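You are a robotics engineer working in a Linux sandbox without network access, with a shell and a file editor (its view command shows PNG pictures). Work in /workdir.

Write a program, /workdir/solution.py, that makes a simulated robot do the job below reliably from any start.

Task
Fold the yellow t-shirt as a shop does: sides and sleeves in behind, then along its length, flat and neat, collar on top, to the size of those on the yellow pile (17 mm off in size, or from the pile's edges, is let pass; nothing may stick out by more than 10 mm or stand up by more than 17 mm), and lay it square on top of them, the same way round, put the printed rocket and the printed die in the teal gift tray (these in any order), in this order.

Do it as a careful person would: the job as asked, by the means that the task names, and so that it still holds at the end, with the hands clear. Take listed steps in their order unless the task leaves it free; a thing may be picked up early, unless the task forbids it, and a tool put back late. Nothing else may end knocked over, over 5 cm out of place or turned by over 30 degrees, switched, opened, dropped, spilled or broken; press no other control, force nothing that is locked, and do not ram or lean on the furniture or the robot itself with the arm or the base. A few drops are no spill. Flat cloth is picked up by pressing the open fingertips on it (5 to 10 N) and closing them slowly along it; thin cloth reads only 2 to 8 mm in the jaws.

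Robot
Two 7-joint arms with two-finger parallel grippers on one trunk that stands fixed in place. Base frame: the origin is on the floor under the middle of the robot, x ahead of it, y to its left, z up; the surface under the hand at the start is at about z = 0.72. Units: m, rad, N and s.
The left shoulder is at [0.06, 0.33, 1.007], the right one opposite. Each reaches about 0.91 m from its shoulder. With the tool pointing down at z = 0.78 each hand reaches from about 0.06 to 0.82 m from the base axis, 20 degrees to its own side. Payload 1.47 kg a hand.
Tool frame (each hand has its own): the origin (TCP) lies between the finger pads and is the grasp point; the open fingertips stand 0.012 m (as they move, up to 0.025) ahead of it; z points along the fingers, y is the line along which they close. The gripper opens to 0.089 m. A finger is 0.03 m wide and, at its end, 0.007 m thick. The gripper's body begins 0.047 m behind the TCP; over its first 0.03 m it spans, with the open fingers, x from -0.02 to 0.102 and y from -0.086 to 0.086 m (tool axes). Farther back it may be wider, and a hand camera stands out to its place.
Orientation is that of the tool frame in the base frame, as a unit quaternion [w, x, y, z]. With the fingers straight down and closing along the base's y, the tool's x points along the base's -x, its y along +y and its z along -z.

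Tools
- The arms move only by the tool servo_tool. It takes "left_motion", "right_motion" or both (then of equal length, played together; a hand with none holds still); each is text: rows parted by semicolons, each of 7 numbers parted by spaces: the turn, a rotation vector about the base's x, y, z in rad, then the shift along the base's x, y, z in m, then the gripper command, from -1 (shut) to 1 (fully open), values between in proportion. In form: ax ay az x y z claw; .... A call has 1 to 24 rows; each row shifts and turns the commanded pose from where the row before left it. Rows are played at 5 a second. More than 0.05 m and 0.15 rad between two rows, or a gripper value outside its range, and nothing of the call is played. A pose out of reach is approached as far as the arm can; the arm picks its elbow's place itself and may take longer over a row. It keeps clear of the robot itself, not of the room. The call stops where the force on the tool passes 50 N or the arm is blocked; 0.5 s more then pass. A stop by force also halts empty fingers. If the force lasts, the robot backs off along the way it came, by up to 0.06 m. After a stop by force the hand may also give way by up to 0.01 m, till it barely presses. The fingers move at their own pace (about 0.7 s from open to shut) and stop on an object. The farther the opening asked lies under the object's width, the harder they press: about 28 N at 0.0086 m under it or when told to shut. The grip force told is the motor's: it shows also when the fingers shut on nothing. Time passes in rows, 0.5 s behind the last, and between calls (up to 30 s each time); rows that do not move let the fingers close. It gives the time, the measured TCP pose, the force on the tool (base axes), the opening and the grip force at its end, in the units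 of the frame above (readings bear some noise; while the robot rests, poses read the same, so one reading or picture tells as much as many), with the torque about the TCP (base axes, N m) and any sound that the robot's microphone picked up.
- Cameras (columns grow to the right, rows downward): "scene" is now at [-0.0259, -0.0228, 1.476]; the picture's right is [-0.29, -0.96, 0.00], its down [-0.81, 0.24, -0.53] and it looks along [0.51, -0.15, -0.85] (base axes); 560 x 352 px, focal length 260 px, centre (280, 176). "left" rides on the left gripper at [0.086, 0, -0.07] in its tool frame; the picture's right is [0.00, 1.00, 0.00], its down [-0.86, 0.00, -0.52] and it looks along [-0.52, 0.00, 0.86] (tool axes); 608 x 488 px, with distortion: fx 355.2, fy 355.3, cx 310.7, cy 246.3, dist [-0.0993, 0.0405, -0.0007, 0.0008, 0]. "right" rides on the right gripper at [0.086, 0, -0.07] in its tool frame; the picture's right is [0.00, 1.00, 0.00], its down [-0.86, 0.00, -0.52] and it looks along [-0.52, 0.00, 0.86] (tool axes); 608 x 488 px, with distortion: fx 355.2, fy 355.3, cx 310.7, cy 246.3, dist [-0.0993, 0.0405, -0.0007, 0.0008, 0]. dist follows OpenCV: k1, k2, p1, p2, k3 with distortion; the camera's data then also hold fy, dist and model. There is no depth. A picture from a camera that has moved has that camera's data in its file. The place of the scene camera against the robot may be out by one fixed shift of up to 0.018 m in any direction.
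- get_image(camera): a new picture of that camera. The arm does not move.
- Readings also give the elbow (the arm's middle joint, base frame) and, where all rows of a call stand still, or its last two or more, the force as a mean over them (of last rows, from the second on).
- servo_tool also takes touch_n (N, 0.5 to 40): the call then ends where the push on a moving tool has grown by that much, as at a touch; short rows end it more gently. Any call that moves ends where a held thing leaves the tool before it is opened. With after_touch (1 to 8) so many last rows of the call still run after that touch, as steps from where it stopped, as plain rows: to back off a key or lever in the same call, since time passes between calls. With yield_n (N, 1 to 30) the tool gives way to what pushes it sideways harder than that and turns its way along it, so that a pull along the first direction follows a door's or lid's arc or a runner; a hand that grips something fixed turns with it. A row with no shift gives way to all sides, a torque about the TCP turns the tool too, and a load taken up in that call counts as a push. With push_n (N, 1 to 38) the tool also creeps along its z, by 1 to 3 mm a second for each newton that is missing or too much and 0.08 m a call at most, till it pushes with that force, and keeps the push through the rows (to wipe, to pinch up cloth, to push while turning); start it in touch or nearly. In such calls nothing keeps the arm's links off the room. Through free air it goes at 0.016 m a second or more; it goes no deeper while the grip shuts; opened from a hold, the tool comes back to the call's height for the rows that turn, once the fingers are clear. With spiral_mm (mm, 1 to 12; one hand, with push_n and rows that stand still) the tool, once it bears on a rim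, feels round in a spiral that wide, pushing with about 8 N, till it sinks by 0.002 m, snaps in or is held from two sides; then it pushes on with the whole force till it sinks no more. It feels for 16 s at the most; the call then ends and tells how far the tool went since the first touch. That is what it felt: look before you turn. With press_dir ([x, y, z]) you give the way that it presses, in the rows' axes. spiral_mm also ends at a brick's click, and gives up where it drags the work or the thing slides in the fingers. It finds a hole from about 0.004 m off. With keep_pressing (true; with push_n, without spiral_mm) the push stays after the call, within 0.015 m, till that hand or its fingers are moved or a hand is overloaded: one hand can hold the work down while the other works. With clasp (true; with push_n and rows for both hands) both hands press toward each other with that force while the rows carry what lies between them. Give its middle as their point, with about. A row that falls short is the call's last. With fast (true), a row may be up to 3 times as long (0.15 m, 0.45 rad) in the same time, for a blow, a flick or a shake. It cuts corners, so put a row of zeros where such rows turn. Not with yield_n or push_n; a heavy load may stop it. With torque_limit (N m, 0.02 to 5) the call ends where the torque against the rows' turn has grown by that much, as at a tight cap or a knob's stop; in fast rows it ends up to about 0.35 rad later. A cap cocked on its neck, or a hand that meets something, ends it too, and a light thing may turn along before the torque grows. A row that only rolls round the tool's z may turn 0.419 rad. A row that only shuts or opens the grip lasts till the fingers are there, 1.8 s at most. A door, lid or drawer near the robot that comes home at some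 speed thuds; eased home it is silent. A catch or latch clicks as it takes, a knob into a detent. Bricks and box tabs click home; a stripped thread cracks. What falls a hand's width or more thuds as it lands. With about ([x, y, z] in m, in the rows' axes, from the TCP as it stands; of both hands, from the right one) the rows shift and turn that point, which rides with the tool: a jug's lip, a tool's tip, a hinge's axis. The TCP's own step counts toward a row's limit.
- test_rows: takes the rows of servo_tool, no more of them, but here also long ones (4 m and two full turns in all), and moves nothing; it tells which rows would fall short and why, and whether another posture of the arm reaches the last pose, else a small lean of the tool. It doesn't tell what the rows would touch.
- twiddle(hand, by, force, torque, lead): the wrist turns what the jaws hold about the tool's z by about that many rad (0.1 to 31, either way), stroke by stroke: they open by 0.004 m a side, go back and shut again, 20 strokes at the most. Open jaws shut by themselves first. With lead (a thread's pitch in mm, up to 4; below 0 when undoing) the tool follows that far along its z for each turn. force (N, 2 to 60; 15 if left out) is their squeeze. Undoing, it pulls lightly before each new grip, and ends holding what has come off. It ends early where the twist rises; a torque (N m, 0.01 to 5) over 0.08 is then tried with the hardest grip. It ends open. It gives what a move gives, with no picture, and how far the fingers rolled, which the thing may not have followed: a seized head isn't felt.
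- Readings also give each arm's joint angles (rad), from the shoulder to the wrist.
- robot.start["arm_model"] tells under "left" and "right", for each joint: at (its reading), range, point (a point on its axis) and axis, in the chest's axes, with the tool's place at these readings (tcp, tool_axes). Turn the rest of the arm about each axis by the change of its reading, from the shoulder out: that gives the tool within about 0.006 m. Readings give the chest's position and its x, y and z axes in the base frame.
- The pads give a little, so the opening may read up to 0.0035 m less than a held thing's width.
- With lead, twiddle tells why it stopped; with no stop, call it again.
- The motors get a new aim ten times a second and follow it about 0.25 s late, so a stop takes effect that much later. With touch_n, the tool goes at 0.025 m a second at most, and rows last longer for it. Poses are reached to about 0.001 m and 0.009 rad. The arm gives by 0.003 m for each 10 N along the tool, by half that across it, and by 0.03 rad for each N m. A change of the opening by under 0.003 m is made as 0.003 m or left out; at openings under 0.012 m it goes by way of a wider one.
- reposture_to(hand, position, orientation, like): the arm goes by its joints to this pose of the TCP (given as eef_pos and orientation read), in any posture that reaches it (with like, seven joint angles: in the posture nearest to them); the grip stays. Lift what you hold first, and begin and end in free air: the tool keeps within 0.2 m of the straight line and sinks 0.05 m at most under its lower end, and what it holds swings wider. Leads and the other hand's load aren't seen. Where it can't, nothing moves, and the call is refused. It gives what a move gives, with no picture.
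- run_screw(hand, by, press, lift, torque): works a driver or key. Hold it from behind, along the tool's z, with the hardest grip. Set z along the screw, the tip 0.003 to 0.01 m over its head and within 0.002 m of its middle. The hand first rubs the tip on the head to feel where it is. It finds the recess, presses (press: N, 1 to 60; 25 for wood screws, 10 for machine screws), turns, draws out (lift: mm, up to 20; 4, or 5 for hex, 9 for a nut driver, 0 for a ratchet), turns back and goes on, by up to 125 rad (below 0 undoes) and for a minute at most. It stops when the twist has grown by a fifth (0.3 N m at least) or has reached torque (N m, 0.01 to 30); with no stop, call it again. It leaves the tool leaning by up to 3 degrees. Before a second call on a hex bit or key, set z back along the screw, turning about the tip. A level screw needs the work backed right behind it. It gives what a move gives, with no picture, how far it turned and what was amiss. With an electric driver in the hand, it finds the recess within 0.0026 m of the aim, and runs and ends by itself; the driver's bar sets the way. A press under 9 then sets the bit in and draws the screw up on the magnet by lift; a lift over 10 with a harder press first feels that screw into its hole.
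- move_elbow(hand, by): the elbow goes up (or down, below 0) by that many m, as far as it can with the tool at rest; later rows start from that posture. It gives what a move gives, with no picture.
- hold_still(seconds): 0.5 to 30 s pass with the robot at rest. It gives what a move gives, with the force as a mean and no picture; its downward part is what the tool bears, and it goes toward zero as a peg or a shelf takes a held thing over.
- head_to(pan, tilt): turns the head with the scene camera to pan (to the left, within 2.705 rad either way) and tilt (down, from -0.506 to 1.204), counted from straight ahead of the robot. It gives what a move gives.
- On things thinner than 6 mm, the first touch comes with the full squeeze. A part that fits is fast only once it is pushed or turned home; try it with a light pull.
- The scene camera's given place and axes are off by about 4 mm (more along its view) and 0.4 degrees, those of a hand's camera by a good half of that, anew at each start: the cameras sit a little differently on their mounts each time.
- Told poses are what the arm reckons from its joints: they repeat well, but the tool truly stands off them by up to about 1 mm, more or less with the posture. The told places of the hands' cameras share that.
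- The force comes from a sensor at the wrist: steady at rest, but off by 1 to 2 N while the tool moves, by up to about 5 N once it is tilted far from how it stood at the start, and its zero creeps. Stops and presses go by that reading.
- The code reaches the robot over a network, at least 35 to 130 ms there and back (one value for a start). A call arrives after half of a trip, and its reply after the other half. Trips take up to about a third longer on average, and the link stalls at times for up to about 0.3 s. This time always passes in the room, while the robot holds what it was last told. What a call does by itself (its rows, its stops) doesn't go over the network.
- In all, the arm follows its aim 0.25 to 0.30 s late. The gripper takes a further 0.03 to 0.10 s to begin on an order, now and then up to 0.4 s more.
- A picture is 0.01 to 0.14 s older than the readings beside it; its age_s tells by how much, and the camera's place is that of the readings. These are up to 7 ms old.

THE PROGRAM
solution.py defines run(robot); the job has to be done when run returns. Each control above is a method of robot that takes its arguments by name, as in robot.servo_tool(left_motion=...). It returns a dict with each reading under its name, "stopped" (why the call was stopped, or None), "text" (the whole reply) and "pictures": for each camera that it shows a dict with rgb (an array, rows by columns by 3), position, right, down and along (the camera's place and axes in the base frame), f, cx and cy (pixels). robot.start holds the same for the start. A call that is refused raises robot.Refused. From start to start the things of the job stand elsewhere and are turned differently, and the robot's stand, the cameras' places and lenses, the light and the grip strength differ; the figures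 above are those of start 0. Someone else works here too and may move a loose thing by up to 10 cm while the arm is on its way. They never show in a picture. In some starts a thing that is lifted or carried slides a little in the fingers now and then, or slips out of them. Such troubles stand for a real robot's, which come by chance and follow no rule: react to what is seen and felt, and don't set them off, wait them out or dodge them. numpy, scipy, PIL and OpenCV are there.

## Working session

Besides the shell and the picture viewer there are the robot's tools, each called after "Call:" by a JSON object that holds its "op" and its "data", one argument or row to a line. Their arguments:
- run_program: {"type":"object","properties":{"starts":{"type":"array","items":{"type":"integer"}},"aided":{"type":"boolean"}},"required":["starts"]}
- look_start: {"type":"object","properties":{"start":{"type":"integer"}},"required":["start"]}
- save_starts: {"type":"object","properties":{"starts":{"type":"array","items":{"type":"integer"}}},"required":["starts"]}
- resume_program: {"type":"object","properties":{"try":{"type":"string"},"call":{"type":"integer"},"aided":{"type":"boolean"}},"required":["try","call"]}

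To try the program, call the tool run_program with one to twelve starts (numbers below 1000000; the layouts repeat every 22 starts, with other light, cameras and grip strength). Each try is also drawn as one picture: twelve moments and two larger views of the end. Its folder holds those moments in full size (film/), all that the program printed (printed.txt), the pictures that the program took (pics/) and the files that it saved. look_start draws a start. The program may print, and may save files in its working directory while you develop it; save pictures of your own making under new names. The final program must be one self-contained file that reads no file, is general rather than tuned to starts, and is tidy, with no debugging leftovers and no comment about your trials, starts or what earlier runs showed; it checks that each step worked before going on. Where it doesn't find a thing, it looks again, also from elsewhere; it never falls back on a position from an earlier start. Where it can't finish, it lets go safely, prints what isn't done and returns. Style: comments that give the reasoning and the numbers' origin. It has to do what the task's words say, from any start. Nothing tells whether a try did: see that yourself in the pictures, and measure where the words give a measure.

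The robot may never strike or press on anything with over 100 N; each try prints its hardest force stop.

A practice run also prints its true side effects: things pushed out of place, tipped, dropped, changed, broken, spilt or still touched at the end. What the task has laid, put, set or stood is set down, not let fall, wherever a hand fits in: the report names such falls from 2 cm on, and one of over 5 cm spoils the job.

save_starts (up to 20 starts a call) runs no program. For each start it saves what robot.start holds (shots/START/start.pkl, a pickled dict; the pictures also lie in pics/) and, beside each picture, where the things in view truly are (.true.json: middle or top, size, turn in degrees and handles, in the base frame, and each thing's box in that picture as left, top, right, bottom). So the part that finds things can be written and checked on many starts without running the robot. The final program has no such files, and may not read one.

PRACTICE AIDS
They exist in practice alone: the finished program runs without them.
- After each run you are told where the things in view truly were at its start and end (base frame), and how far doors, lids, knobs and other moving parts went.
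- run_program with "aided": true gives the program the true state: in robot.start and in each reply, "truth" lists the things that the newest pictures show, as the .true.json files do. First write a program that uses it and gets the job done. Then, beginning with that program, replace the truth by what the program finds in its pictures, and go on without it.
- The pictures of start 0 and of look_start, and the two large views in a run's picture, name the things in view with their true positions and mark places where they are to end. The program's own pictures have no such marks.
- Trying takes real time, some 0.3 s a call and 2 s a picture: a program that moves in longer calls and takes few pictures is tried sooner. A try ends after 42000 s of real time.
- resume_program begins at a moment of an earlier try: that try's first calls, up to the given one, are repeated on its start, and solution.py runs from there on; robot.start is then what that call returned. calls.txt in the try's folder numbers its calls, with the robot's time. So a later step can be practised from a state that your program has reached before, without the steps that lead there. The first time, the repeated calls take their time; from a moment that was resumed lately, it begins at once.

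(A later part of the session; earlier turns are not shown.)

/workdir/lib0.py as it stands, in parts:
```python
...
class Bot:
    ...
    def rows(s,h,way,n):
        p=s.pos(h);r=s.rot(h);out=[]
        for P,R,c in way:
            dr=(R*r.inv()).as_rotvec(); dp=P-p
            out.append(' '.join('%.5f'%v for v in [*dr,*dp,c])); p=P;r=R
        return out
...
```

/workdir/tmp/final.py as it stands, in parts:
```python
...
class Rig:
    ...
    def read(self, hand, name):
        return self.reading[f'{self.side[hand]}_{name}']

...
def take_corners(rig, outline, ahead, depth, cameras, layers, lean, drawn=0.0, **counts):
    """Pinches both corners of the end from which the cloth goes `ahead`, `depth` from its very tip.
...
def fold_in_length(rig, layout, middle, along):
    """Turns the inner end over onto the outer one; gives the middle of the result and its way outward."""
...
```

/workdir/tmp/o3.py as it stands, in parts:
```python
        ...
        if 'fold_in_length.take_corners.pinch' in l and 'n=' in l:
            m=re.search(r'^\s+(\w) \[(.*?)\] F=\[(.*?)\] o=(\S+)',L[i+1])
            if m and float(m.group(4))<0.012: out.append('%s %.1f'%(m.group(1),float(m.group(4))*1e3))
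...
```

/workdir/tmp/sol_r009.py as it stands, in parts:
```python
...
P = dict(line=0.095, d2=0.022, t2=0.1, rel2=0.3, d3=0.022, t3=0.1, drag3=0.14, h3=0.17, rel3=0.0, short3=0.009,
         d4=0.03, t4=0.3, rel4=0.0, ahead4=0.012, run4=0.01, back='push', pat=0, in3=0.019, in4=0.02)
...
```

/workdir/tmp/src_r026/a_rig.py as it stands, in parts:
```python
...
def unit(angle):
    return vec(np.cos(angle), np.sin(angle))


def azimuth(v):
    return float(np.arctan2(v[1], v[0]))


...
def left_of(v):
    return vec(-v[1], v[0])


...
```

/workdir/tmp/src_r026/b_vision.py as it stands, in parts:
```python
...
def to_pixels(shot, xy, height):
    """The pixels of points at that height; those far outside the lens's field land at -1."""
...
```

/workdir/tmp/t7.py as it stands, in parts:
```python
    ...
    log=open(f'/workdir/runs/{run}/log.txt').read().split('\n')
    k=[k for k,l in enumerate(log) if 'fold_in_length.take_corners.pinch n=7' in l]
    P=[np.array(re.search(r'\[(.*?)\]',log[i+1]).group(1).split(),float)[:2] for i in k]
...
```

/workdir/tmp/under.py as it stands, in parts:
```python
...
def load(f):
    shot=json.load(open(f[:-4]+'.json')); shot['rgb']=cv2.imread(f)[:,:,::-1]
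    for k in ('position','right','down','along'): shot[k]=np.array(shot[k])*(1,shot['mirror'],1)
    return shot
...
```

View /workdir/tmp/a.png

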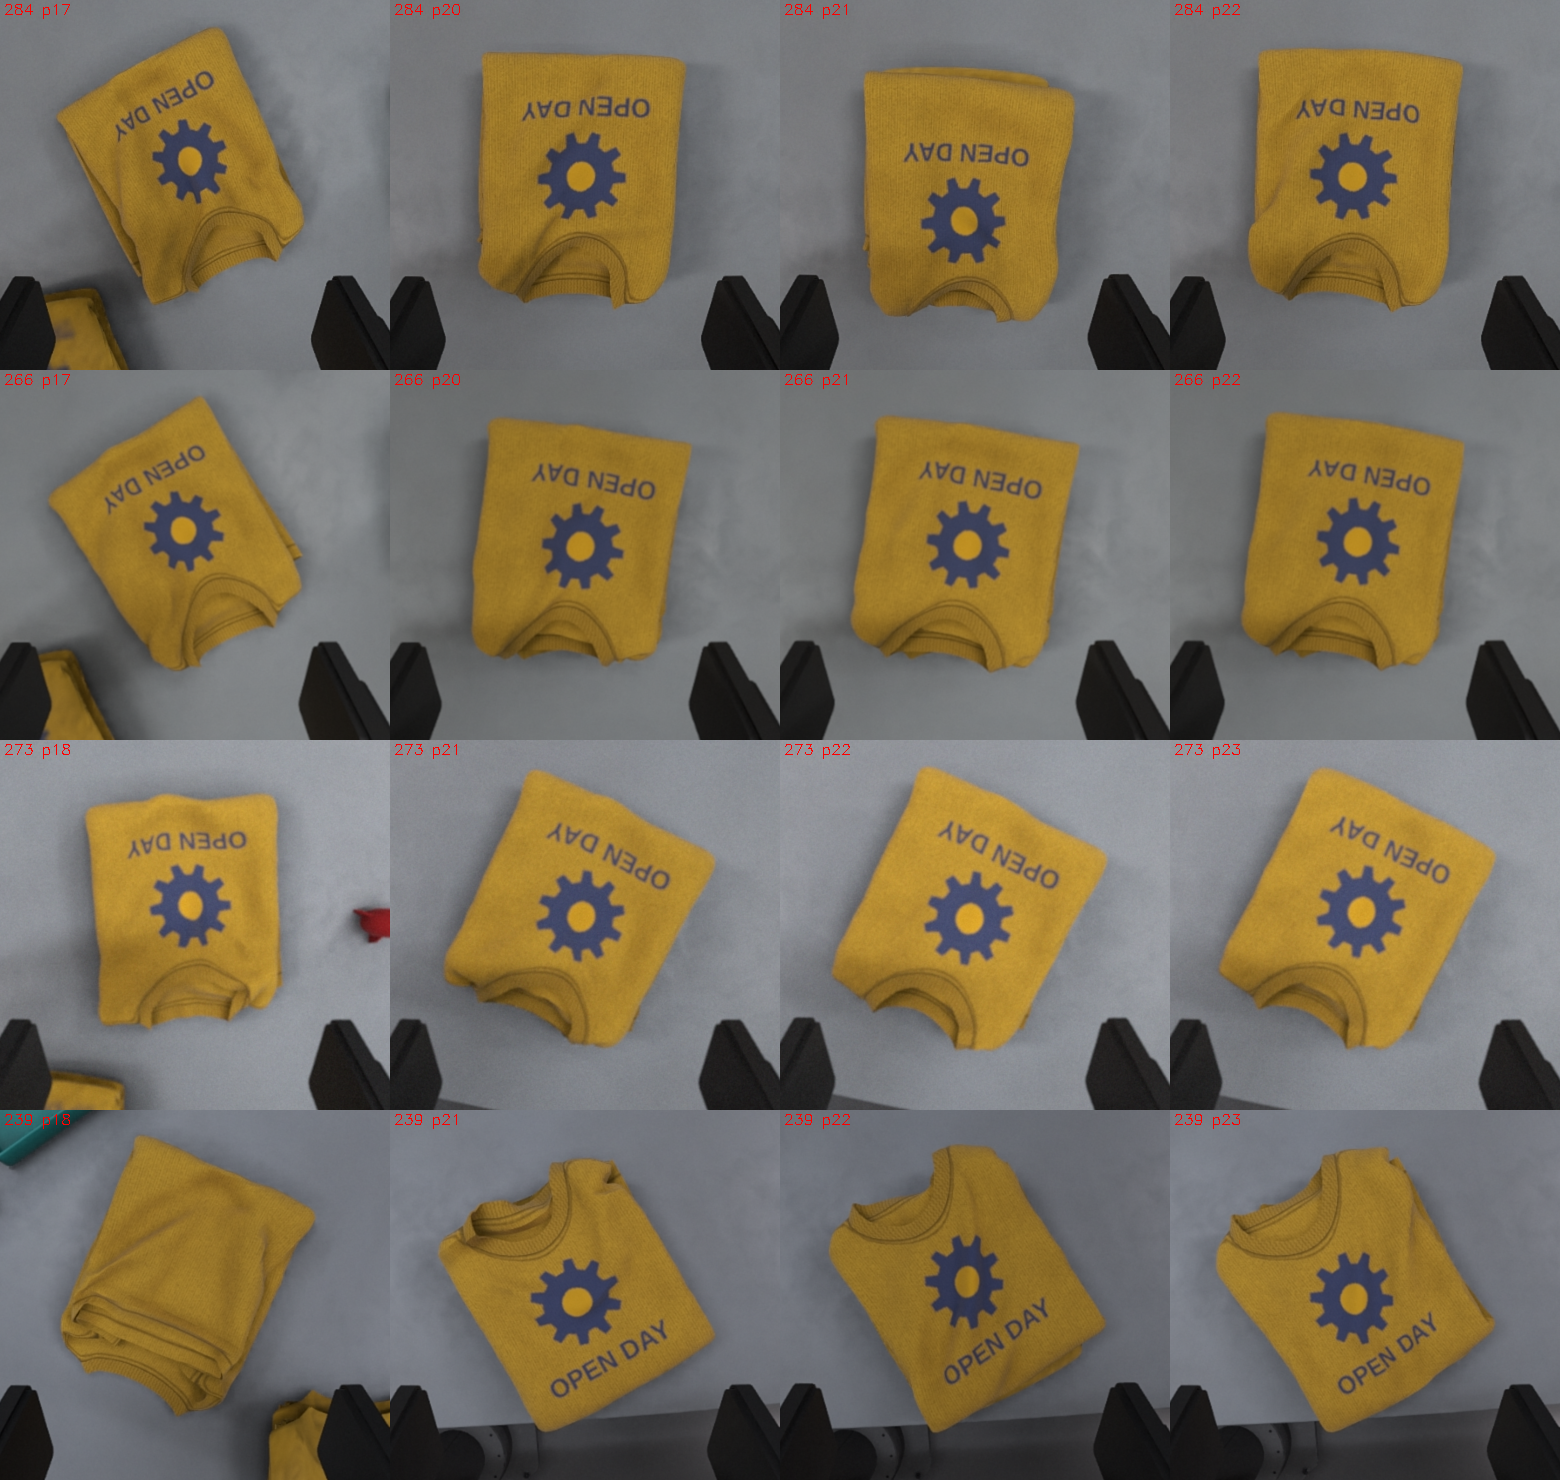

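```bash
cd /workdir; cat tmp/fin2.py; cat tmp/t026.txt; python3 tmp/fin2.py tmp/a.png 026 tmp/t026.txt 6; cat > tmp/pang.py <<'E'
import re,sys,glob,json,numpy as np
w=lambda a:(a+180)%360-180
for d in sorted(glob.glob('runs/02[01]_start*')):
    L=open(d+'/log.txt').read().split('\n'); rows=[]
    for l in L:
        if l.startswith('PIC'): pic=l.split()[1]
        m=re.match(r'LOG see_pile Pile\(\[\s*(\S+)\s+(\S+?)\s*\] (\S+) (\S+) (\S+)',l)
        if m:
            j=json.load(open(d+'/'+pic+'.json')); t=sorted([t for t in j['truth'] or [] if t['name'].startswith('folded y')],key=lambda t:-t['centre'][2])
            rows.append((pic,float(m.group(3)),[w(j['mirror']*(x['yaw']+90)) for x in t]))
    k=next((i for i,r in enumerate(rows) if 'tidy' in r[0] or 'stage' in r[0]),None)
    if k is None: continue
    f=lambda r:'%6.1f - %s'%(r[1],['%+.1f'%w(r[1]-a) for a in r[2]])
    print(d[5:],'home',f(rows[0]),'station',f(rows[k-1]),'laid',f(rows[k]),'end',f(rows[-1]))
E
python3 tmp/pang.py
```

```text
"""fin2.py OUT RUN TRUTHFILE cols: last pile picture in the frame of the TRUE top pile shirt (lines: start x y yaw)"""
import sys, glob, json, numpy as np, cv2
exec(open('/workdir/src/a_rig.py').read()); exec(open('/workdir/src/b_vision.py').read())
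out,run,tf,cols=sys.argv[1:5]; cols=int(cols); px=380; half=.15; tiles=[]
for line in open(tf):
    s,x,y,yaw=line.split(); f=[f for f in sorted(glob.glob(f'/workdir/runs/{run}_start{s}/p*.png')) if 'see_pile' in f][-1]
    shot=json.load(open(f[:-4]+'.json')); shot['rgb']=cv2.imread(f)[:,:,::-1]; m=vec(1,shot['mirror'],1)
    for k in ('position','right','down','along'): shot[k]=np.array(shot[k])*m
    c=vec(float(x),float(y))*m[:2]; way=unit(np.radians(float(yaw)+90))*m[:2]
    o=yellow_outline(shot,c,.054); S,T=(o-c)@way,(o-c)@left_of(way); b=box_of(o,way)
    u=np.linspace(half,-half,px); g=c+u[:,None,None]*way+u[None,:,None]*left_of(way)
    im=cv2.remap(shot['rgb'][:,:,::-1].copy(),to_pixels(shot,g,.054),None,cv2.INTER_CUBIC); im=np.clip(im*(170/np.percentile(im,85)),0,255).astype(np.uint8)
    P=lambda a,b:(int((half-b)/2/half*px),int((half-a)/2/half*px))
    cv2.rectangle(im,P(.1145,.0945),P(-.1145,-.0945),(255,0,0),1)
    t='%s %.0fx%.0f %+.0fdeg'%(s,b[2]*1e3,b[3]*1e3,np.degrees(wrap(azimuth(b[1])-azimuth(way))))
    print(t,'past edges mm: collar %+.0f fold %+.0f left %+.0f right %+.0f'%(S.max()*1e3-114.5,-S.min()*1e3-114.5,T.max()*1e3-94.5,-T.min()*1e3-94.5))
    cv2.putText(im,t,(3,15),0,.55,(0,0,255),1); tiles.append(im)
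while len(tiles)%cols: tiles.append(np.zeros((px,px,3),np.uint8))
cv2.imwrite(out,np.vstack([np.hstack(tiles[i:i+cols]) for i in range(0,len(tiles),cols)]))
281 0.575 0.685 93
268 0.599 0.699 105
270 0.542 0.629 89
284 0.653 0.588 100
266 0.708 0.468 119
277 0.505 -0.587 -95
272 0.523 -0.618 -114
279 0.536 -0.606 -66
282 0.474 -0.543 -86
283 0.644 -0.677 -84
264 0.498 -0.62 -88
281 216x205 +6deg past edges mm: collar -0 fold -2 left +5 right +11
268 225x189 -1deg past edges mm: collar -4 fold +1 left +5 right -5
270 224x194 -1deg past edges mm: collar -9 fold +4 left +7 right +0
284 232x188 +0deg past edges mm: collar -4 fold +7 left -3 right +2
266 222x185 +7deg past edges mm: collar -8 fold +11 left +9 right +2
277 229x185 -1deg past edges mm: collar +5 fold -4 left -1 right -3
272 215x181 +2deg past edges mm: collar +4 fold -16 left -2 right -1
279 229x180 +2deg past edges mm: collar +1 fold -2 left +2 right -6
282 223x182 -1deg past edges mm: collar -10 fold +4 left -7 right +0
283 226x183 -2deg past edges mm: collar -5 fold +3 left +2 right -4
264 219x181 -3deg past edges mm: collar -8 fold +2 left +6 right -9
021_start220 home    0.7 - ['-1.3', '+1.7'] station   27.6 - ['+0.6', '+1.6'] laid   26.4 - ['-0.6', '+0.4'] end    0.8 - ['-1.2', '+0.8']
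021_start222 home  150.5 - ['-1.5', '-3.5'] station -173.8 - ['-1.8', '-2.8'] laid -172.8 - ['-0.8', '-1.8'] end  151.7 - ['+0.7', '-0.3']
021_start223 home -176.0 - ['-1.0', '-3.0'] station -173.1 - ['-2.1', '-3.1'] laid -173.6 - ['-2.6', '-3.6'] end  179.8 - ['-3.2', '-4.2']
021_start224 home  167.7 - ['-0.3', '-3.3'] station -170.4 - ['-1.4', '-1.4'] laid -169.0 - ['+0.0', '+0.0'] end  172.3 - ['+3.3', '+1.3']
021_start226 home -179.4 - ['-0.4', '-2.4'] station -163.9 - ['+0.1', '-0.9'] laid -164.2 - ['-0.2', '-1.2'] end  179.5 - ['-0.5', '-2.5']
021_start228 home  -23.8 - ['+0.2', '+3.2'] station   20.0 - ['+0.0', '+2.0'] laid   22.0 - ['+2.0', '+4.0'] end  -25.6 - ['-0.6', '+0.4']
021_start229 home -168.4 - ['-1.4', '-3.4'] station -160.3 - ['-1.3', '-3.3'] laid -159.4 - ['-0.4', '-2.4'] end -167.9 - ['-0.9', '-2.9']
021_start230 home  159.5 - ['-0.5', '-3.5'] station -178.5 - ['-0.5', '-1.5'] laid -176.8 - ['+1.2', '+0.2'] end  158.4 - ['+0.4', '-1.6']
021_start236 home -158.8 - ['+0.2', '-2.8'] station -156.7 - ['-0.7', '-1.7'] laid -158.3 - ['-2.3', '-3.3'] end -161.1 - ['-1.1', '-3.1']
021_start240 home  169.3 - ['-1.7', '-3.7'] station -171.0 - ['-1.0', '-2.0'] laid -170.2 - ['-0.2', '-1.2'] end  168.4 - ['-0.6', '-1.6']
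```

View /workdir/tmp/a.png

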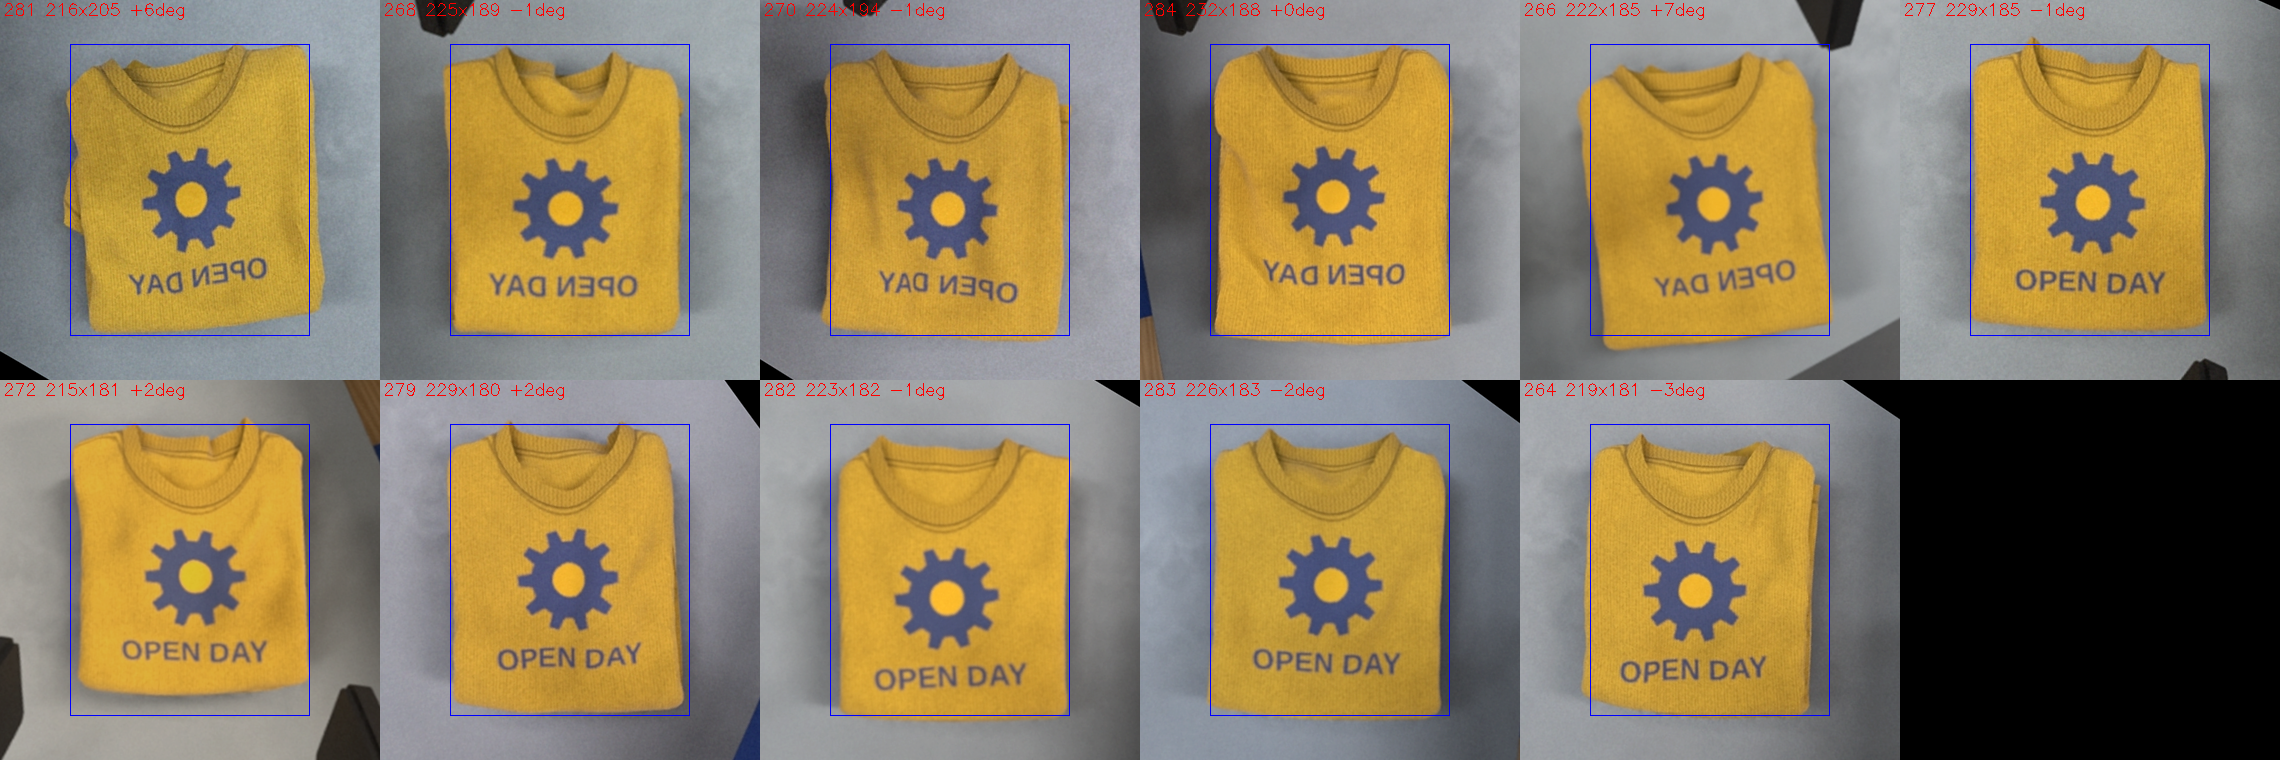

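```bash
cd /workdir; python3 tmp/slv.py 019 020 021; cat > tmp/pk3.py <<'E'
"""pk3.py OUT cols dirs: the collar end before the lengthwise fold, with where the fingers came down"""
import sys, glob, json, re, numpy as np, cv2
exec(open('/workdir/src/a_rig.py').read()); exec(open('/workdir/src/b_vision.py').read())
tiles=[]
for d in sys.argv[3:]:
    f=sorted(glob.glob(d+'/p*fold_in_length.png'))[0]
    shot=json.load(open(f[:-4]+'.json')); shot['rgb']=cv2.imread(f)[:,:,::-1]
    for k in ('position','right','down','along'): shot[k]=np.array(shot[k])*(1,shot['mirror'],1)
    L=open(d+'/log.txt').read().split('\n'); P={}; O={}
    for i,l in enumerate(L):
        if 'fold_in_length.take_corners.pinch n=7' in l:
            m=re.search(r'^\s+(\w) \[(.*?)\] F=\[(.*?)\] o=(\S+)',L[i-1]); P[m.group(1)]=(np.array(list(map(float,m.group(2).split()))),float(m.group(4)))
            O[m.group(1)]=float(re.search(r'o=(\S+)',L[i+1]).group(1))
    away=unit(azimuth(P['i'][0][:2]-P['o'][0][:2])); along=-left_of(away); c=(P['i'][0][:2]+P['o'][0][:2])/2+along*.05
    s=np.arange(-.1,.1,.0005); t=np.arange(.11,-.11,-.0005)
    g=c+away*t[:,None,None]+along*s[None,:,None]
    im=cv2.remap(shot['rgb'],to_pixels(shot,g,.006),None,cv2.INTER_CUBIC)[:,:,::-1].copy(); im=np.clip(im*(190/np.percentile(im[...,2],85)),0,255).astype(np.uint8)
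    px=lambda p:(int(((p-c)@along+.1)/.0005),int((.11-(p-c)@away)/.0005))
    for h,(q,o) in P.items():
        a=unit(q[3]); b=left_of(a)
        for sg in (-1,1): cv2.line(im,px(q[:2]+b*sg*o/2-a*.015),px(q[:2]+b*sg*o/2+a*.015),(0,0,255),1)
    cv2.putText(im,'%s i%.1f o%.1f'%(d[14:],O['i']*1e3,O['o']*1e3),(3,14),0,.5,(255,0,0),1); tiles.append(im)
cols=int(sys.argv[2])
while len(tiles)%cols: tiles.append(tiles[0]*0)
cv2.imwrite(sys.argv[1],np.vstack([np.hstack(tiles[i:i+cols]) for i in range(0,len(tiles),cols)]))
E
python3 tmp/pk3.py tmp/a.png 5 runs/026_start{281,266,268,270,273,284} runs/023_start{237,246,251} runs/021_start236
```

```text
019 134 2:(  94  -37 z 21) 1:(  81   65 z  5) | 2:( -52   10 z 22) 1:( -86   63 z 62) | 2:(  70  -24 z  8) 1:(  76   55 z 15) | 2:(  68  -25 z  8) 1:(  76   57 z 14)
019 141 2:(  85  -48 z 21) 1:(  88   59 z  5) | 2:( -52  -26 z 37) 1:(-101   44 z 24) | 2:(  68  -22 z  7) 1:( 120   49 z 14) | 2:(  69  -26 z  8) 1:( 123   47 z 13)
019 160 2:(  90  -55 z 20) 1:(  82   56 z  5) | 2:(-130  102 z  6) 1:(-111   53 z 51) | 2:( 120  108 z  3) 1:(  77   53 z 21) | 2:( 118  104 z  1) 1:(  78   50 z 20)
019 193 2:(  87  -50 z 17) 1:(  84   53 z  5) | 2:( -39    3 z 22) 1:( -84   23 z 17) | 2:(  85  -12 z  5) 1:( 111   14 z 12) | 2:(  82  -15 z  5) 1:( 110   12 z 12)
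020 201 2:(  87  -57 z 23) 1:(  79   55 z  5) | 2:( -45  -16 z 31) 1:( -83   60 z 61) | 2:(  69  -40 z  9) 1:(  76   56 z 16) | 2:(  67  -41 z  8) 1:(  75   56 z 15)
020 202 2:(  83  -54 z 17) 1:(  82   56 z  6) | 2:( -51  -20 z 25) 1:( -82   58 z 51) | 2:(  81  -32 z  7) 1:(  85   50 z 13) | 2:(  78  -25 z  8) 1:(  88   58 z 13)
020 207 2:(  81  -47 z 20) 1:(  85   44 z 16) | 2:( -44  -12 z 30) 1:(-109    3 z 17) | 2:(  64  -18 z  6) 1:( 133   -7 z 10) | 2:(  58  -13 z  5) 1:( 128   -5 z 10)
020 208 2:(  81  -55 z 24) 1:(  83   61 z  5) | 2:( -58   90 z 20) 1:( -76   64 z 64) | 2:(  90   87 z 13) 1:(  79   65 z 21) | 2:(  91   86 z 13) 1:(  81   63 z 23)
020 214 2:(  92  -43 z 17) 1:(  83   65 z  5) | 2:( -51   49 z 22) 1:( -95   59 z 54) | 2:(  62   37 z  8) 1:(  76   50 z 20) | 2:(  62   42 z  9) 1:(  79   55 z 19)
020 218 2:(  89  -47 z 22) 1:(  81   63 z  5) | 2:( -55  112 z 14) 1:( -45  -32 z 20) | 2:(  92  116 z  1) 1:(  73  -35 z  8) | 2:(  93  111 z  1) 1:(  69  -40 z  8)
021 222 2:(  92  -44 z 21) 1:(  75   61 z  6) | 2:( -47   -9 z 18) 1:( -67   29 z 30) | 2:(  95  -12 z  5) 1:(  97   26 z 24) | 2:(  91  -16 z  5) 1:(  94   24 z 23)
021 223 2:(  85  -57 z 19) 1:(  82   44 z 18) | 2:( -44  -28 z 32) 1:( -75   39 z 60) | 2:(  77  -38 z  9) 1:(  79   50 z 15) | 2:(  75  -41 z  8) 1:(  79   48 z 16)
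021 224 2:(  85  -39 z 21) 1:(  83   62 z  5) | 2:( -42  -18 z 27) 1:( -96   36 z 31) | 2:(  67  -25 z  7) 1:( 102   47 z 14) | 2:(  64  -26 z  7) 1:( 100   48 z 14)
021 226 2:(  89  -60 z 21) 1:(  83   40 z 18) | 2:( -65  -22 z 12) 1:(-105   39 z 36) | 2:(  82  -10 z  5) 1:(  94   54 z 13) | 2:(  80  -12 z  5) 1:(  96   52 z 13)
021 229 2:(  85  -48 z 18) 1:(  86   57 z  5) | 2:( -62   73 z 25) 1:( -88   39 z 59) | 2:( 102   89 z  8) 1:(  88   53 z 25) | 2:(  96   82 z  8) 1:(  87   49 z 26)
021 230 2:(  90  -44 z 20) 1:(  80   58 z  6) | 2:( -68  -46 z 37) 1:( -81   52 z 51) | 2:(  90  -53 z  9) 1:(  87   48 z 14) | 2:(  90  -54 z  9) 1:(  87   49 z 14)
021 236 2:(  92  -47 z 18) 1:(  78   63 z  6) | 2:( -52   12 z 24) 1:( -89   41 z 60) | 2:(  70   21 z  5) 1:(  66   57 z 16) | 2:(  66   20 z  5) 1:(  68   56 z 14)
021 240 2:(  89  -53 z 21) 1:(  85   41 z 17) | 2:( -63  -55 z 41) 1:( -87   34 z 46) | 2:(  83  -46 z  9) 1:(  85   49 z 13) | 2:(  83  -49 z  9) 1:(  85   48 z 13)Traceback (most recent call last):
  File "/workdir/tmp/pk3.py", line 12, in <module>
    m=re.search(r'^\s+(\w) \[(.*?)\] F=\[(.*?)\] o=(\S+)',L[i-1]); P[m.group(1)]=(np.array(list(map(float,m.group(2).split()))),float(m.group(4)))
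                                                                                                          ^^^^^^^
AttributeError: 'NoneType' object has no attribute 'group'
```

View /workdir/tmp/a.png

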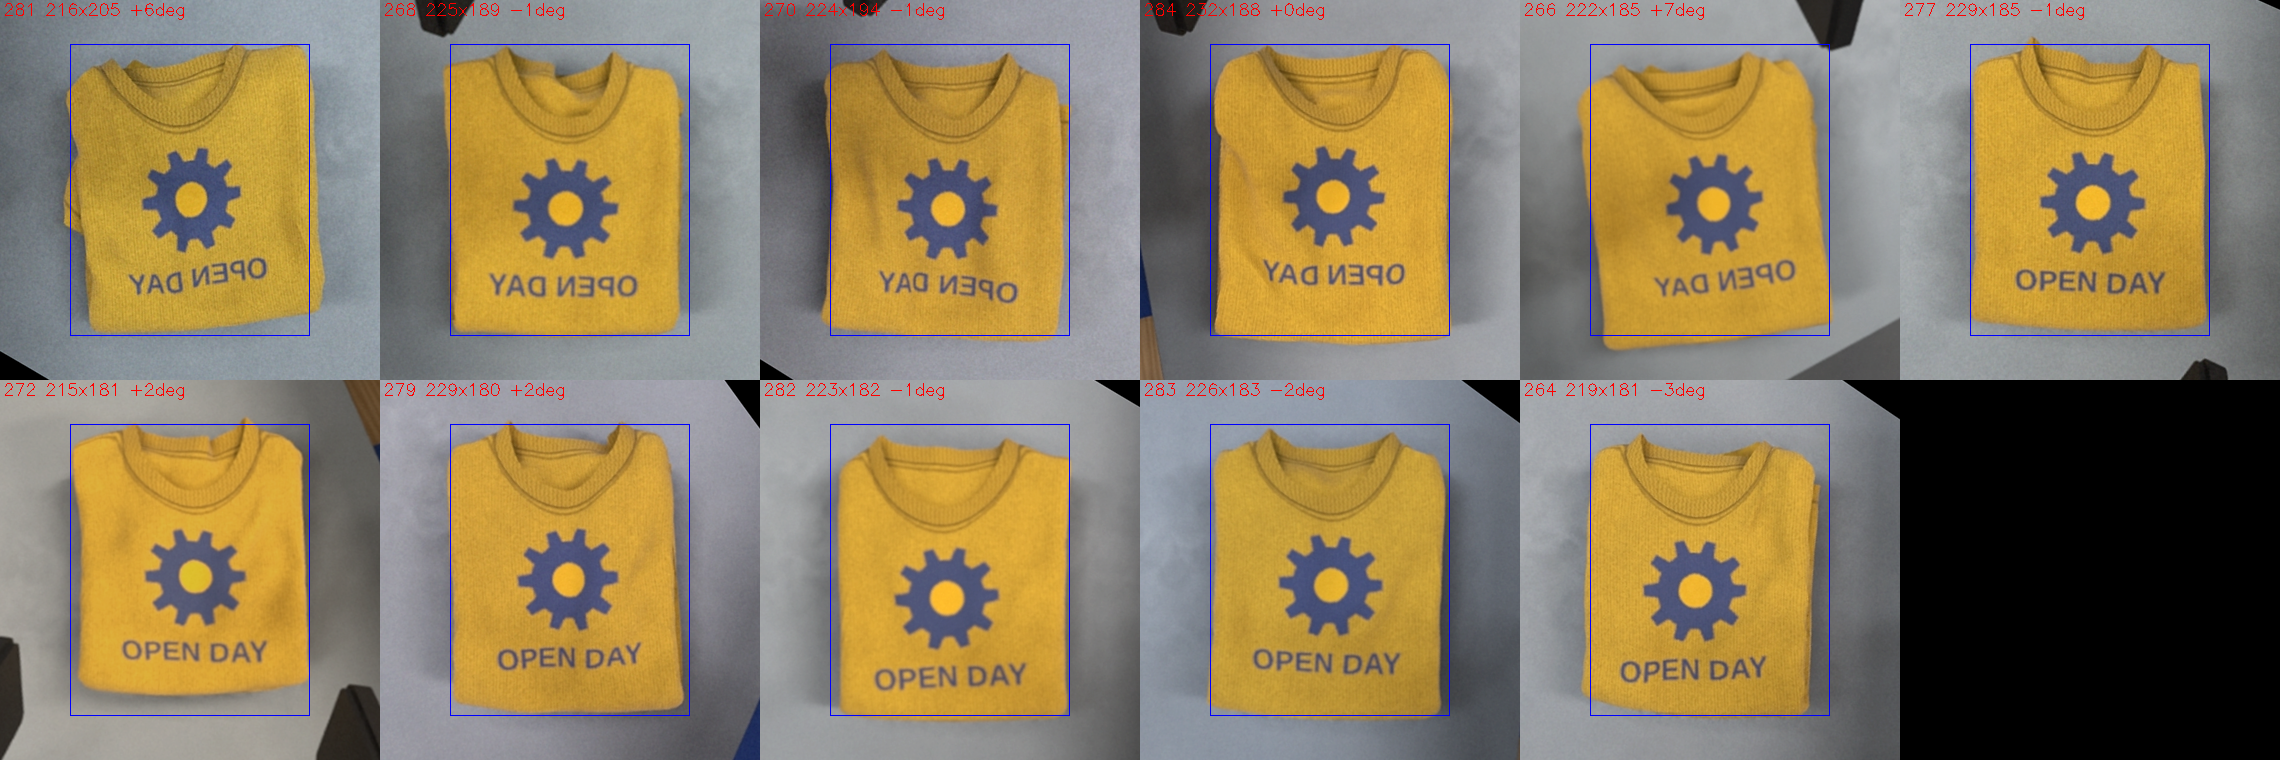

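```bash
cd /workdir; cat mk.sh; cat src/dry4.py | head -20; sed -n 1,300p src/a_rig.py
```

```text
#!/bin/bash
cd /workdir
if [ "$1" = final ]; then cat src/a_rig.py src/b_vision.py src/c_steps.py > solution.py
else cat src/a_rig.py src/b_vision.py src/c_steps.py src/harness.py src/var.py ${1:+src/$1.py} > solution.py; fi
python3 -m py_compile solution.py; python3 tmp/lint.py solution.py | grep UNDEF
JOBS = [(201, [0.617, -0.053, 1.0, 0.001, 0.2288, 0.1923], [0.461, -0.304, -173.2]), (202, [0.537, -0.151, 0.985, 0.175, 0.2269, 0.186], [0.421, -0.411, -171.6]), (207, [0.666, -0.187, 0.954, 0.299, 0.2285, 0.1824], [0.409, -0.393, -158.4]), (208, [0.535, -0.203, 0.999, 0.037, 0.2306, 0.1863], [0.409, -0.442, -178.6]), (214, [0.077, 0.0, 2.047, 0.0, 0.641, -0.012], [0.46, -0.328, -156.1]), (218, [0.604, -0.032, 0.96, 0.281, 0.2287, 0.216], [0.458, -0.299, -171.2]), (222, [0.577, -0.025, 1.0, 0.014, 0.2347, 0.1933], [0.463, -0.289, -173.8]), (223, [0.603, -0.049, 1.0, -0.001, 0.2306, 0.1835], [0.455, -0.288, -173.1]), (224, [0.538, -0.148, 0.989, 0.149, 0.2249, 0.1885], [0.44, -0.403, -170.4]), (226, [0.564, -0.099, 1.0, 0.018, 0.2317, 0.1917], [0.41, -0.365, -163.9]), (229, [0.663, -0.182, 0.983, 0.186, 0.234, 0.1868], [0.426, -0.386, -160.3]), (230, [0.522, -0.175, 0.999, -0.049, 0.2344, 0.1893], [0.422, -0.414, -178.5]), (236, [0.608, -0.058, 0.999, -0.039, 0.2204, 0.1855], [0.44, -0.357, -156.7]), (240, [0.588, -0.056, 1.0, 0.019, 0.2315, 0.1891], [0.457, -0.296, -171.0]), (237, [0.668, -0.215, 0.976, 0.22, 0.2326, 0.1909], [0.409, -0.424, -156.2]), (246, [0.556, -0.191, 0.999, 0.053, 0.2297, 0.1961], [0.415, -0.427, -171.1]), (251, [0.673, -0.215, 0.999, 0.046, 0.2307, 0.1863], [0.409, -0.406, -157.9]), (141, [0.671, -0.211, 1.0, -0.021, 0.2236, 0.186], [0.425, -0.403,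 -159.6])]
TABLE_Z += 0.028
def run(robot):
    global see_folded, pinch, yellow_area, print_of, yellow_outline
    robot = _Spy(robot); rig = Rig(robot); calls = []
    sv = robot.servo_tool
    def servo(**k):
        L = sv(**k)
        if L['stopped'] or 'short by' in L['text']: calls.append(_where().replace('lay_on_pile.', '').replace('.servo', '').replace('take_corners.', '') + ('!' if L['stopped'] else ''))
        return L
    robot.__dict__['servo_tool'] = servo
    Rig.holds = lambda *a: True
    Rig.picture = lambda *a: None
    def pinch(rig, grip, **k):
        rig.move({grip.hand: grip.pose}, step=0.03); rig.move({grip.hand: grip.closing(rig.aim[grip.hand])})
        rig.move({grip.hand: shifted(rig.aim[grip.hand], up=0.025)})
    yellow_area = lambda *a: 0
    jobs = [(j, w) for j in JOBS for w in (None, 0.7)]
    k = [0, 1, 5, 7, 8, 11].index(START % 22)
    untw = Rig.untwist
"""Fold the yellow t-shirt, lay it on the yellow pile, put the rocket and the die in the tray.

Limp cloth stays flat only while two hands keep an edge of it taut, so every fold is two-handed:
  1. The shirt lies face up. Both hands lift it by one side's fold line and lay it down on its
     face, across the robot's front: that turns it over and makes the first side fold at once.
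  2. The other side and its sleeve are turned over the back.
  3. The inner end is turned over onto the outer end.
  4. Only one arm reaches the pile. That arm tows the folded shirt round till its open end faces
     the robot, and pushes the pile up beside it. Both hands lay the shirt on the pile, it is patted
     flat, and the pile is pushed back to where it stood.
  5. The rocket and the die are set in the tray.

All places are given as if the pile stood on the robot's right; Rig mirrors them when it doesn't.
The OUTER hand is the one on the pile's side. Heights count from the table top. Units: m, rad, N.
"""
import itertools
from contextlib import suppress

import cv2
import numpy as np
from scipy.spatial.transform import Rotation

PI = np.pi
INNER, OUTER = 'inner', 'outer'
HANDS = (INNER, OUTER)

# From the robot's description.
TABLE_Z = 0.72
OPEN = 0.089
SHOULDER = {INNER: np.array([0.06, 0.33]), OUTER: np.array([0.06, -0.33])}
SHOULDER_HEIGHT = 1.007 - TABLE_Z
TIP_NARROW, TIP_WIDE = 0.024, 0.012     # fingertips ahead of the TCP, jaws narrow and wide open
FINGER_WIDTH, FINGER_END = 0.03, 0.007
CAMERA_ON_TOOL = (0.086, 0.0, -0.07)
TOOL_DOWN = Rotation.from_quat([0, 1, 0, 0])
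# From arm_model: the wrist lies 0.271 behind the fingertips and 0.076 aside, and upper arm and
# forearm add up to 0.648. The arm is kept a little short of stretched, and not tightly folded.
WRIST_BEHIND, WRIST_ASIDE = 0.271, 0.076
WRIST_FARTHEST, WRIST_NEAREST = 0.633, 0.21


class Trouble(Exception):
    """A step didn't work."""


class OutOfReach(Trouble):
    """An arm fell short of a pose."""


class Missed(Trouble):
    """A step didn't work, but the hands are empty and it can be tried again."""


def vec(*values):
    return np.array(values, float)


def unit(angle):
    return vec(np.cos(angle), np.sin(angle))


def azimuth(v):
    return float(np.arctan2(v[1], v[0]))


def wrap(angle):
    return (angle + PI) % (2 * PI) - PI


def left_of(v):
    return vec(-v[1], v[0])


def norm(v):
    return float(np.linalg.norm(v))


# ------------------------------------------------------------------------------------ poses
# A pose is [x, y, height, yaw, lean x, lean y, gap] of the fingertips. At yaw 0 the hand's camera
# is on the robot's side; the lean is the angle by which the fingers point off the vertical.

def pose(xy, height, yaw, lean=(0, 0), gap=0.0):
    return vec(xy[0], xy[1], height, yaw, lean[0], lean[1], gap)


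def shifted(q, by=(0, 0), up=0.0, height=None, turn=0.0, lean=None, gap=None):
    return pose(q[:2] + by, q[2] + up if height is None else height, q[3] + turn,
                q[4:6] if lean is None else lean, q[6] if gap is None else gap)


def rotation_of(q):
    return Rotation.from_rotvec([q[5], -q[4], 0]) * Rotation.from_rotvec([0, 0, q[3]]) * TOOL_DOWN


def tcp_of(q):
    return vec(q[0], q[1], q[2] + TABLE_Z) - TIP_NARROW * rotation_of(q).apply([0, 0, 1])


def drawn_back(gap):
    """By how much the fingertips stand short of TIP_NARROW: they swing on links as the jaws open."""
    return (TIP_NARROW - TIP_WIDE) * (max(0.0, gap - 0.025) / (OPEN - 0.025)) ** 2


def yaw_for(hand, xy, camera_azimuth):
    """The yaw that puts the camera that way, on the branch that the last joint can reach.

    That joint is at its stop when the camera is under the forearm. The forearm comes in a little
    from the outside (0.45 rad), as the elbow stands out.
    """
    middle = azimuth(xy - SHOULDER[hand]) + (PI - 0.45) * (1 if hand == INNER else -1)
    return middle + wrap(camera_azimuth - PI - middle)


def wrist_distance(hand, q):
    tool = rotation_of(q).apply([0, 0, 1])
    arm = vec(*(q[:2] - SHOULDER[hand]), q[2] - SHOULDER_HEIGHT) - WRIST_BEHIND * tool
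    aside = vec(arm[0], arm[1], 0)
    aside -= tool * (aside @ tool)
    return norm(arm - WRIST_ASIDE * aside / norm(aside))


def within_reach(hand, q, way=None):
    """The pose, leaning just enough (along `way`, else from the shoulder) for the arm to get there."""
    outward = unit(azimuth(q[:2] - SHOULDER[hand]))
    way = outward if way is None else way * np.sign(way @ outward)
    for _ in range(42):
        distance = wrist_distance(hand, q)
        if WRIST_NEAREST <= distance <= WRIST_FARTHEST:
            break
        q = shifted(q, lean=q[4:6] + way * (0.02 if distance > WRIST_FARTHEST else -0.02))
    return q


def camera_pose(hand, xy, height, heading=0.0, tilt=0.35):
    """The pose that holds the camera over xy. Tilted 0.35, the part of its picture that is clear
    of the fingers lies evenly about the vertical."""
    q = pose(xy, 0, yaw_for(hand, xy, heading), tilt * unit(heading), OPEN)
    q[:3] = vec(xy[0], xy[1], height) - rotation_of(q).apply(CAMERA_ON_TOOL - vec(0, 0, TIP_NARROW))
    return q


class Rig:
    """The robot, seen in the mirrored frame and moved by poses."""

    def __init__(self, robot):
        self.robot, self.reading = robot, robot.start
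        self.aim = {}
        self.set_mirror(1)

    def set_mirror(self, mirror):
        self.mirror = vec(1, mirror, 1)
        self.side = dict(zip(HANDS, ('left', 'right')[::mirror]))
        for hand in HANDS:
            self.aim[hand] = self.measured(hand, min(OPEN, self.read(hand, 'opening')))

    def read(self, hand, name):
        return self.reading[f'{self.side[hand]}_{name}']

    def measured(self, hand, gap=0.0):
        w, *axis = self.read(hand, 'orientation')
        rotation = Rotation.from_quat([*(vec(*axis) * self.mirror * self.mirror[1]), w])
        tool = rotation.apply([0, 0, 1])
        tips = vec(*self.read(hand, 'eef_pos')) * self.mirror + TIP_NARROW * tool
        lean = unit(azimuth(tool)) * np.arctan2(norm(tool[:2]), -tool[2])
        yaw = (Rotation.from_rotvec([-lean[1], lean[0], 0]) * rotation * TOOL_DOWN.inv()).as_rotvec()[2]
        # The last joint tells how many whole turns belong to the yaw.
        rolled = (self.read(hand, 'joint angles')[6] + PI) * (1 if hand == INNER else -1)
        about = azimuth(tips[:2] - SHOULDER[hand]) + rolled
        return pose(tips, tips[2] - TABLE_Z, about + wrap(yaw - about), lean, gap)

    def aim_at_measured(self, *hands):
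        for hand in hands:
            self.aim[hand] = self.measured(hand, self.aim[hand][6])
            # A pressing hand is held above its aim: by arm and pads, 0.5 mm for each newton.
            self.aim[hand][2] -= 0.0005 * max(0.0, self.read(hand, 'contact_force')[2])

    def holds(self, hand, least=0.001):
        """Empty jaws shut to nothing; the thinnest pinch of cloth reads 2 mm."""
        return self.read(hand, 'opening') > least

    def _rows(self, paths):
        rows = {}
        for hand, path in paths.items():
            lines = []
            for a, b in zip([self.aim[hand]] + path, path):
                turn = (rotation_of(b) * rotation_of(a).inv()).as_rotvec() * self.mirror * self.mirror[1]
                shift = (tcp_of(b) - tcp_of(a)) * self.mirror
                lines.append(' '.join(f'{v:.5f}' for v in (*turn, *shift, 2 * b[6] / OPEN - 1)))
            rows[f'{self.side[hand]}_motion'] = '; '.join(lines)
        return rows

    def _fill_in(self, paths, step, rows):
        """Cuts the way to each next pose into rows short enough for servo_tool (0.05 m, 0.15 rad)."""
        filled = {hand: [] for hand in paths}
        at = {hand: self.aim[hand] for hand in paths}
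        for poses in zip(*paths.values()):
            count = rows
            for hand, q in zip(paths, poses):
                count = max(count, norm(tcp_of(q) - tcp_of(at[hand])) / step, norm((q - at[hand])[3:6]) / 0.13)
            count = int(np.ceil(count - 1e-6))
            for hand, q in zip(paths, poses):
                filled[hand] += [at[hand] + (q - at[hand]) * i / count for i in range(1, count + 1)]
                at[hand] = q
        return filled

    def move(self, paths, step=0.045, rows=1, **options):
        """Takes each hand through its pose or list of poses. With touch_n, tells whether it touched."""
        paths = {hand: path if isinstance(path, list) else [path] for hand, path in paths.items()}
        left, setbacks = self._fill_in(paths, step, rows), 0
        while any(left.values()):
            part = {hand: path[:24] for hand, path in left.items()}
            self.reading = self.robot.servo_tool(**self._rows(part), **options)
            self.aim.update({hand: path[-1] for hand, path in part.items()})
            stopped = self.reading['stopped'] or ''
            size = 2 if 'push_n' in options else 3      # a pushing hand finds its own height
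            off = max(norm((self.measured(hand) - self.aim[hand])[:size]) for hand in part)
            if stopped or off > 0.008 or 'push_n' in options:
                self.aim_at_measured(*part)
            if 'as much as was asked' in stopped:
                return True
            # A changed opening is judged by the caller; an arm that kept clear of the other touched nothing.
            if stopped and 'left the tool' not in stopped and 'near the other arm' not in stopped:
                raise Trouble(stopped)
            if not stopped and (off <= 0.008 or ('push_n' in options and off <= 0.02)):
                left = {hand: path[24:] for hand, path in left.items()}
                if 'push_n' in options:
                    left = {hand: [shifted(q, height=self.aim[hand][2]) for q in path]
                            for hand, path in left.items()}
                continue
            # The call ended early: go on from the row after the one where the hands are.
            setbacks += 1
            if setbacks > 4:
                raise OutOfReach('an arm cannot get where it is needed')
            gaps = sum(np.linalg.norm((np.array(path) - self.aim[hand])[:, :6] * [1, 1, 1, .2, .2, .2], axis=1)
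                       for hand, path in part.items())
            onward = int(np.argmin(gaps)) + setbacks
            left = self._fill_in({hand: path[min(onward, len(path) - 1):] for hand, path in left.items()}, step, 1)
        return False

    def picture(self, hand):
        shot = dict(self.robot.get_image(camera=self.side[hand])['pictures'][self.side[hand]])
        for name in ('position', 'right', 'down', 'along'):
            shot[name] = vec(*shot[name]) * self.mirror
        return shot

    def rise(self, *hands, to=0.13):
        low = {hand: within_reach(hand, shifted(self.aim[hand], height=to))
               for hand in hands if self.aim[hand][2] < to - 0.01}
        if low:
            self.move(low)

    def untwist(self, hand, limit=1.0, to=0.0):
        """Left to itself, the shoulder winds its first and third joints against each other till one
        is at its stop, or swings the elbow far out. Where it is wound by more than the limit, the
        elbow is put back in line with the hand, or wound `to` that angle."""
        joints, q = vec(*self.read(hand, 'joint angles')), self.measured(hand)
        sign = -1 if hand == INNER else 1
        ahead = azimuth(q[:2] - SHOULDER[hand])
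        twist = joints[0] - sign * ahead
        if abs(twist - to) > limit or abs(np.sin(twist) * joints[1]) > 0.7:
            like = [sign * ahead + to, joints[1] * np.cos(twist), -to, joints[3], 0, joints[5],
                    sign * (ahead - q[3]) - PI]
            self.rise(hand, to=0.2)
            with suppress(self.robot.Refused):
                self.reading = self.robot.reposture_to(
                    hand=self.side[hand], position=list(self.read(hand, 'eef_pos')),
                    orientation=list(self.read(hand, 'orientation')), like=[float(angle) for angle in like])
            self.aim_at_measured(hand)

    def travel(self, goals, tries=2):
        """Goes to the goals over everything on the table; the tallest thing there is 0.08 high."""
        self.rise(*goals)
        paths = {}
        for hand, goal in goals.items():
            goal = shifted(goal, height=max(goal[2], 0.13))
            paths[hand] = [within_reach(hand, self.aim[hand] + (goal - self.aim[hand]) * part)
                           for part in (0.5, 1.0)]
        try:
            self.move(paths)
        except OutOfReach:
            if tries == 1:
                raise
            for hand in goals:
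                self.untwist(hand)
            self.travel(goals, tries - 1)
        self.aim_at_measured(*goals)

    def parked(self, hand):
        xy = SHOULDER[hand] + vec(0.40, 0.0)
        return pose(xy, 0.22, yaw_for(hand, xy, 0.0), gap=self.aim[hand][6])

    def look(self, xy, height, hand=OUTER, heading=0.0, tilt=0.35):
        """A picture from above xy, with the other hand out of the way."""
        other = INNER if hand == OUTER else OUTER
        self.travel({hand: camera_pose(hand, xy, height, heading, tilt), other: self.parked(other)})
        shot = self.picture(hand)
        self.untwist(other, 0.3)        # wound farther, its forearm would be in the way of two-handed work
        self.untwist(hand)
        return shot
```

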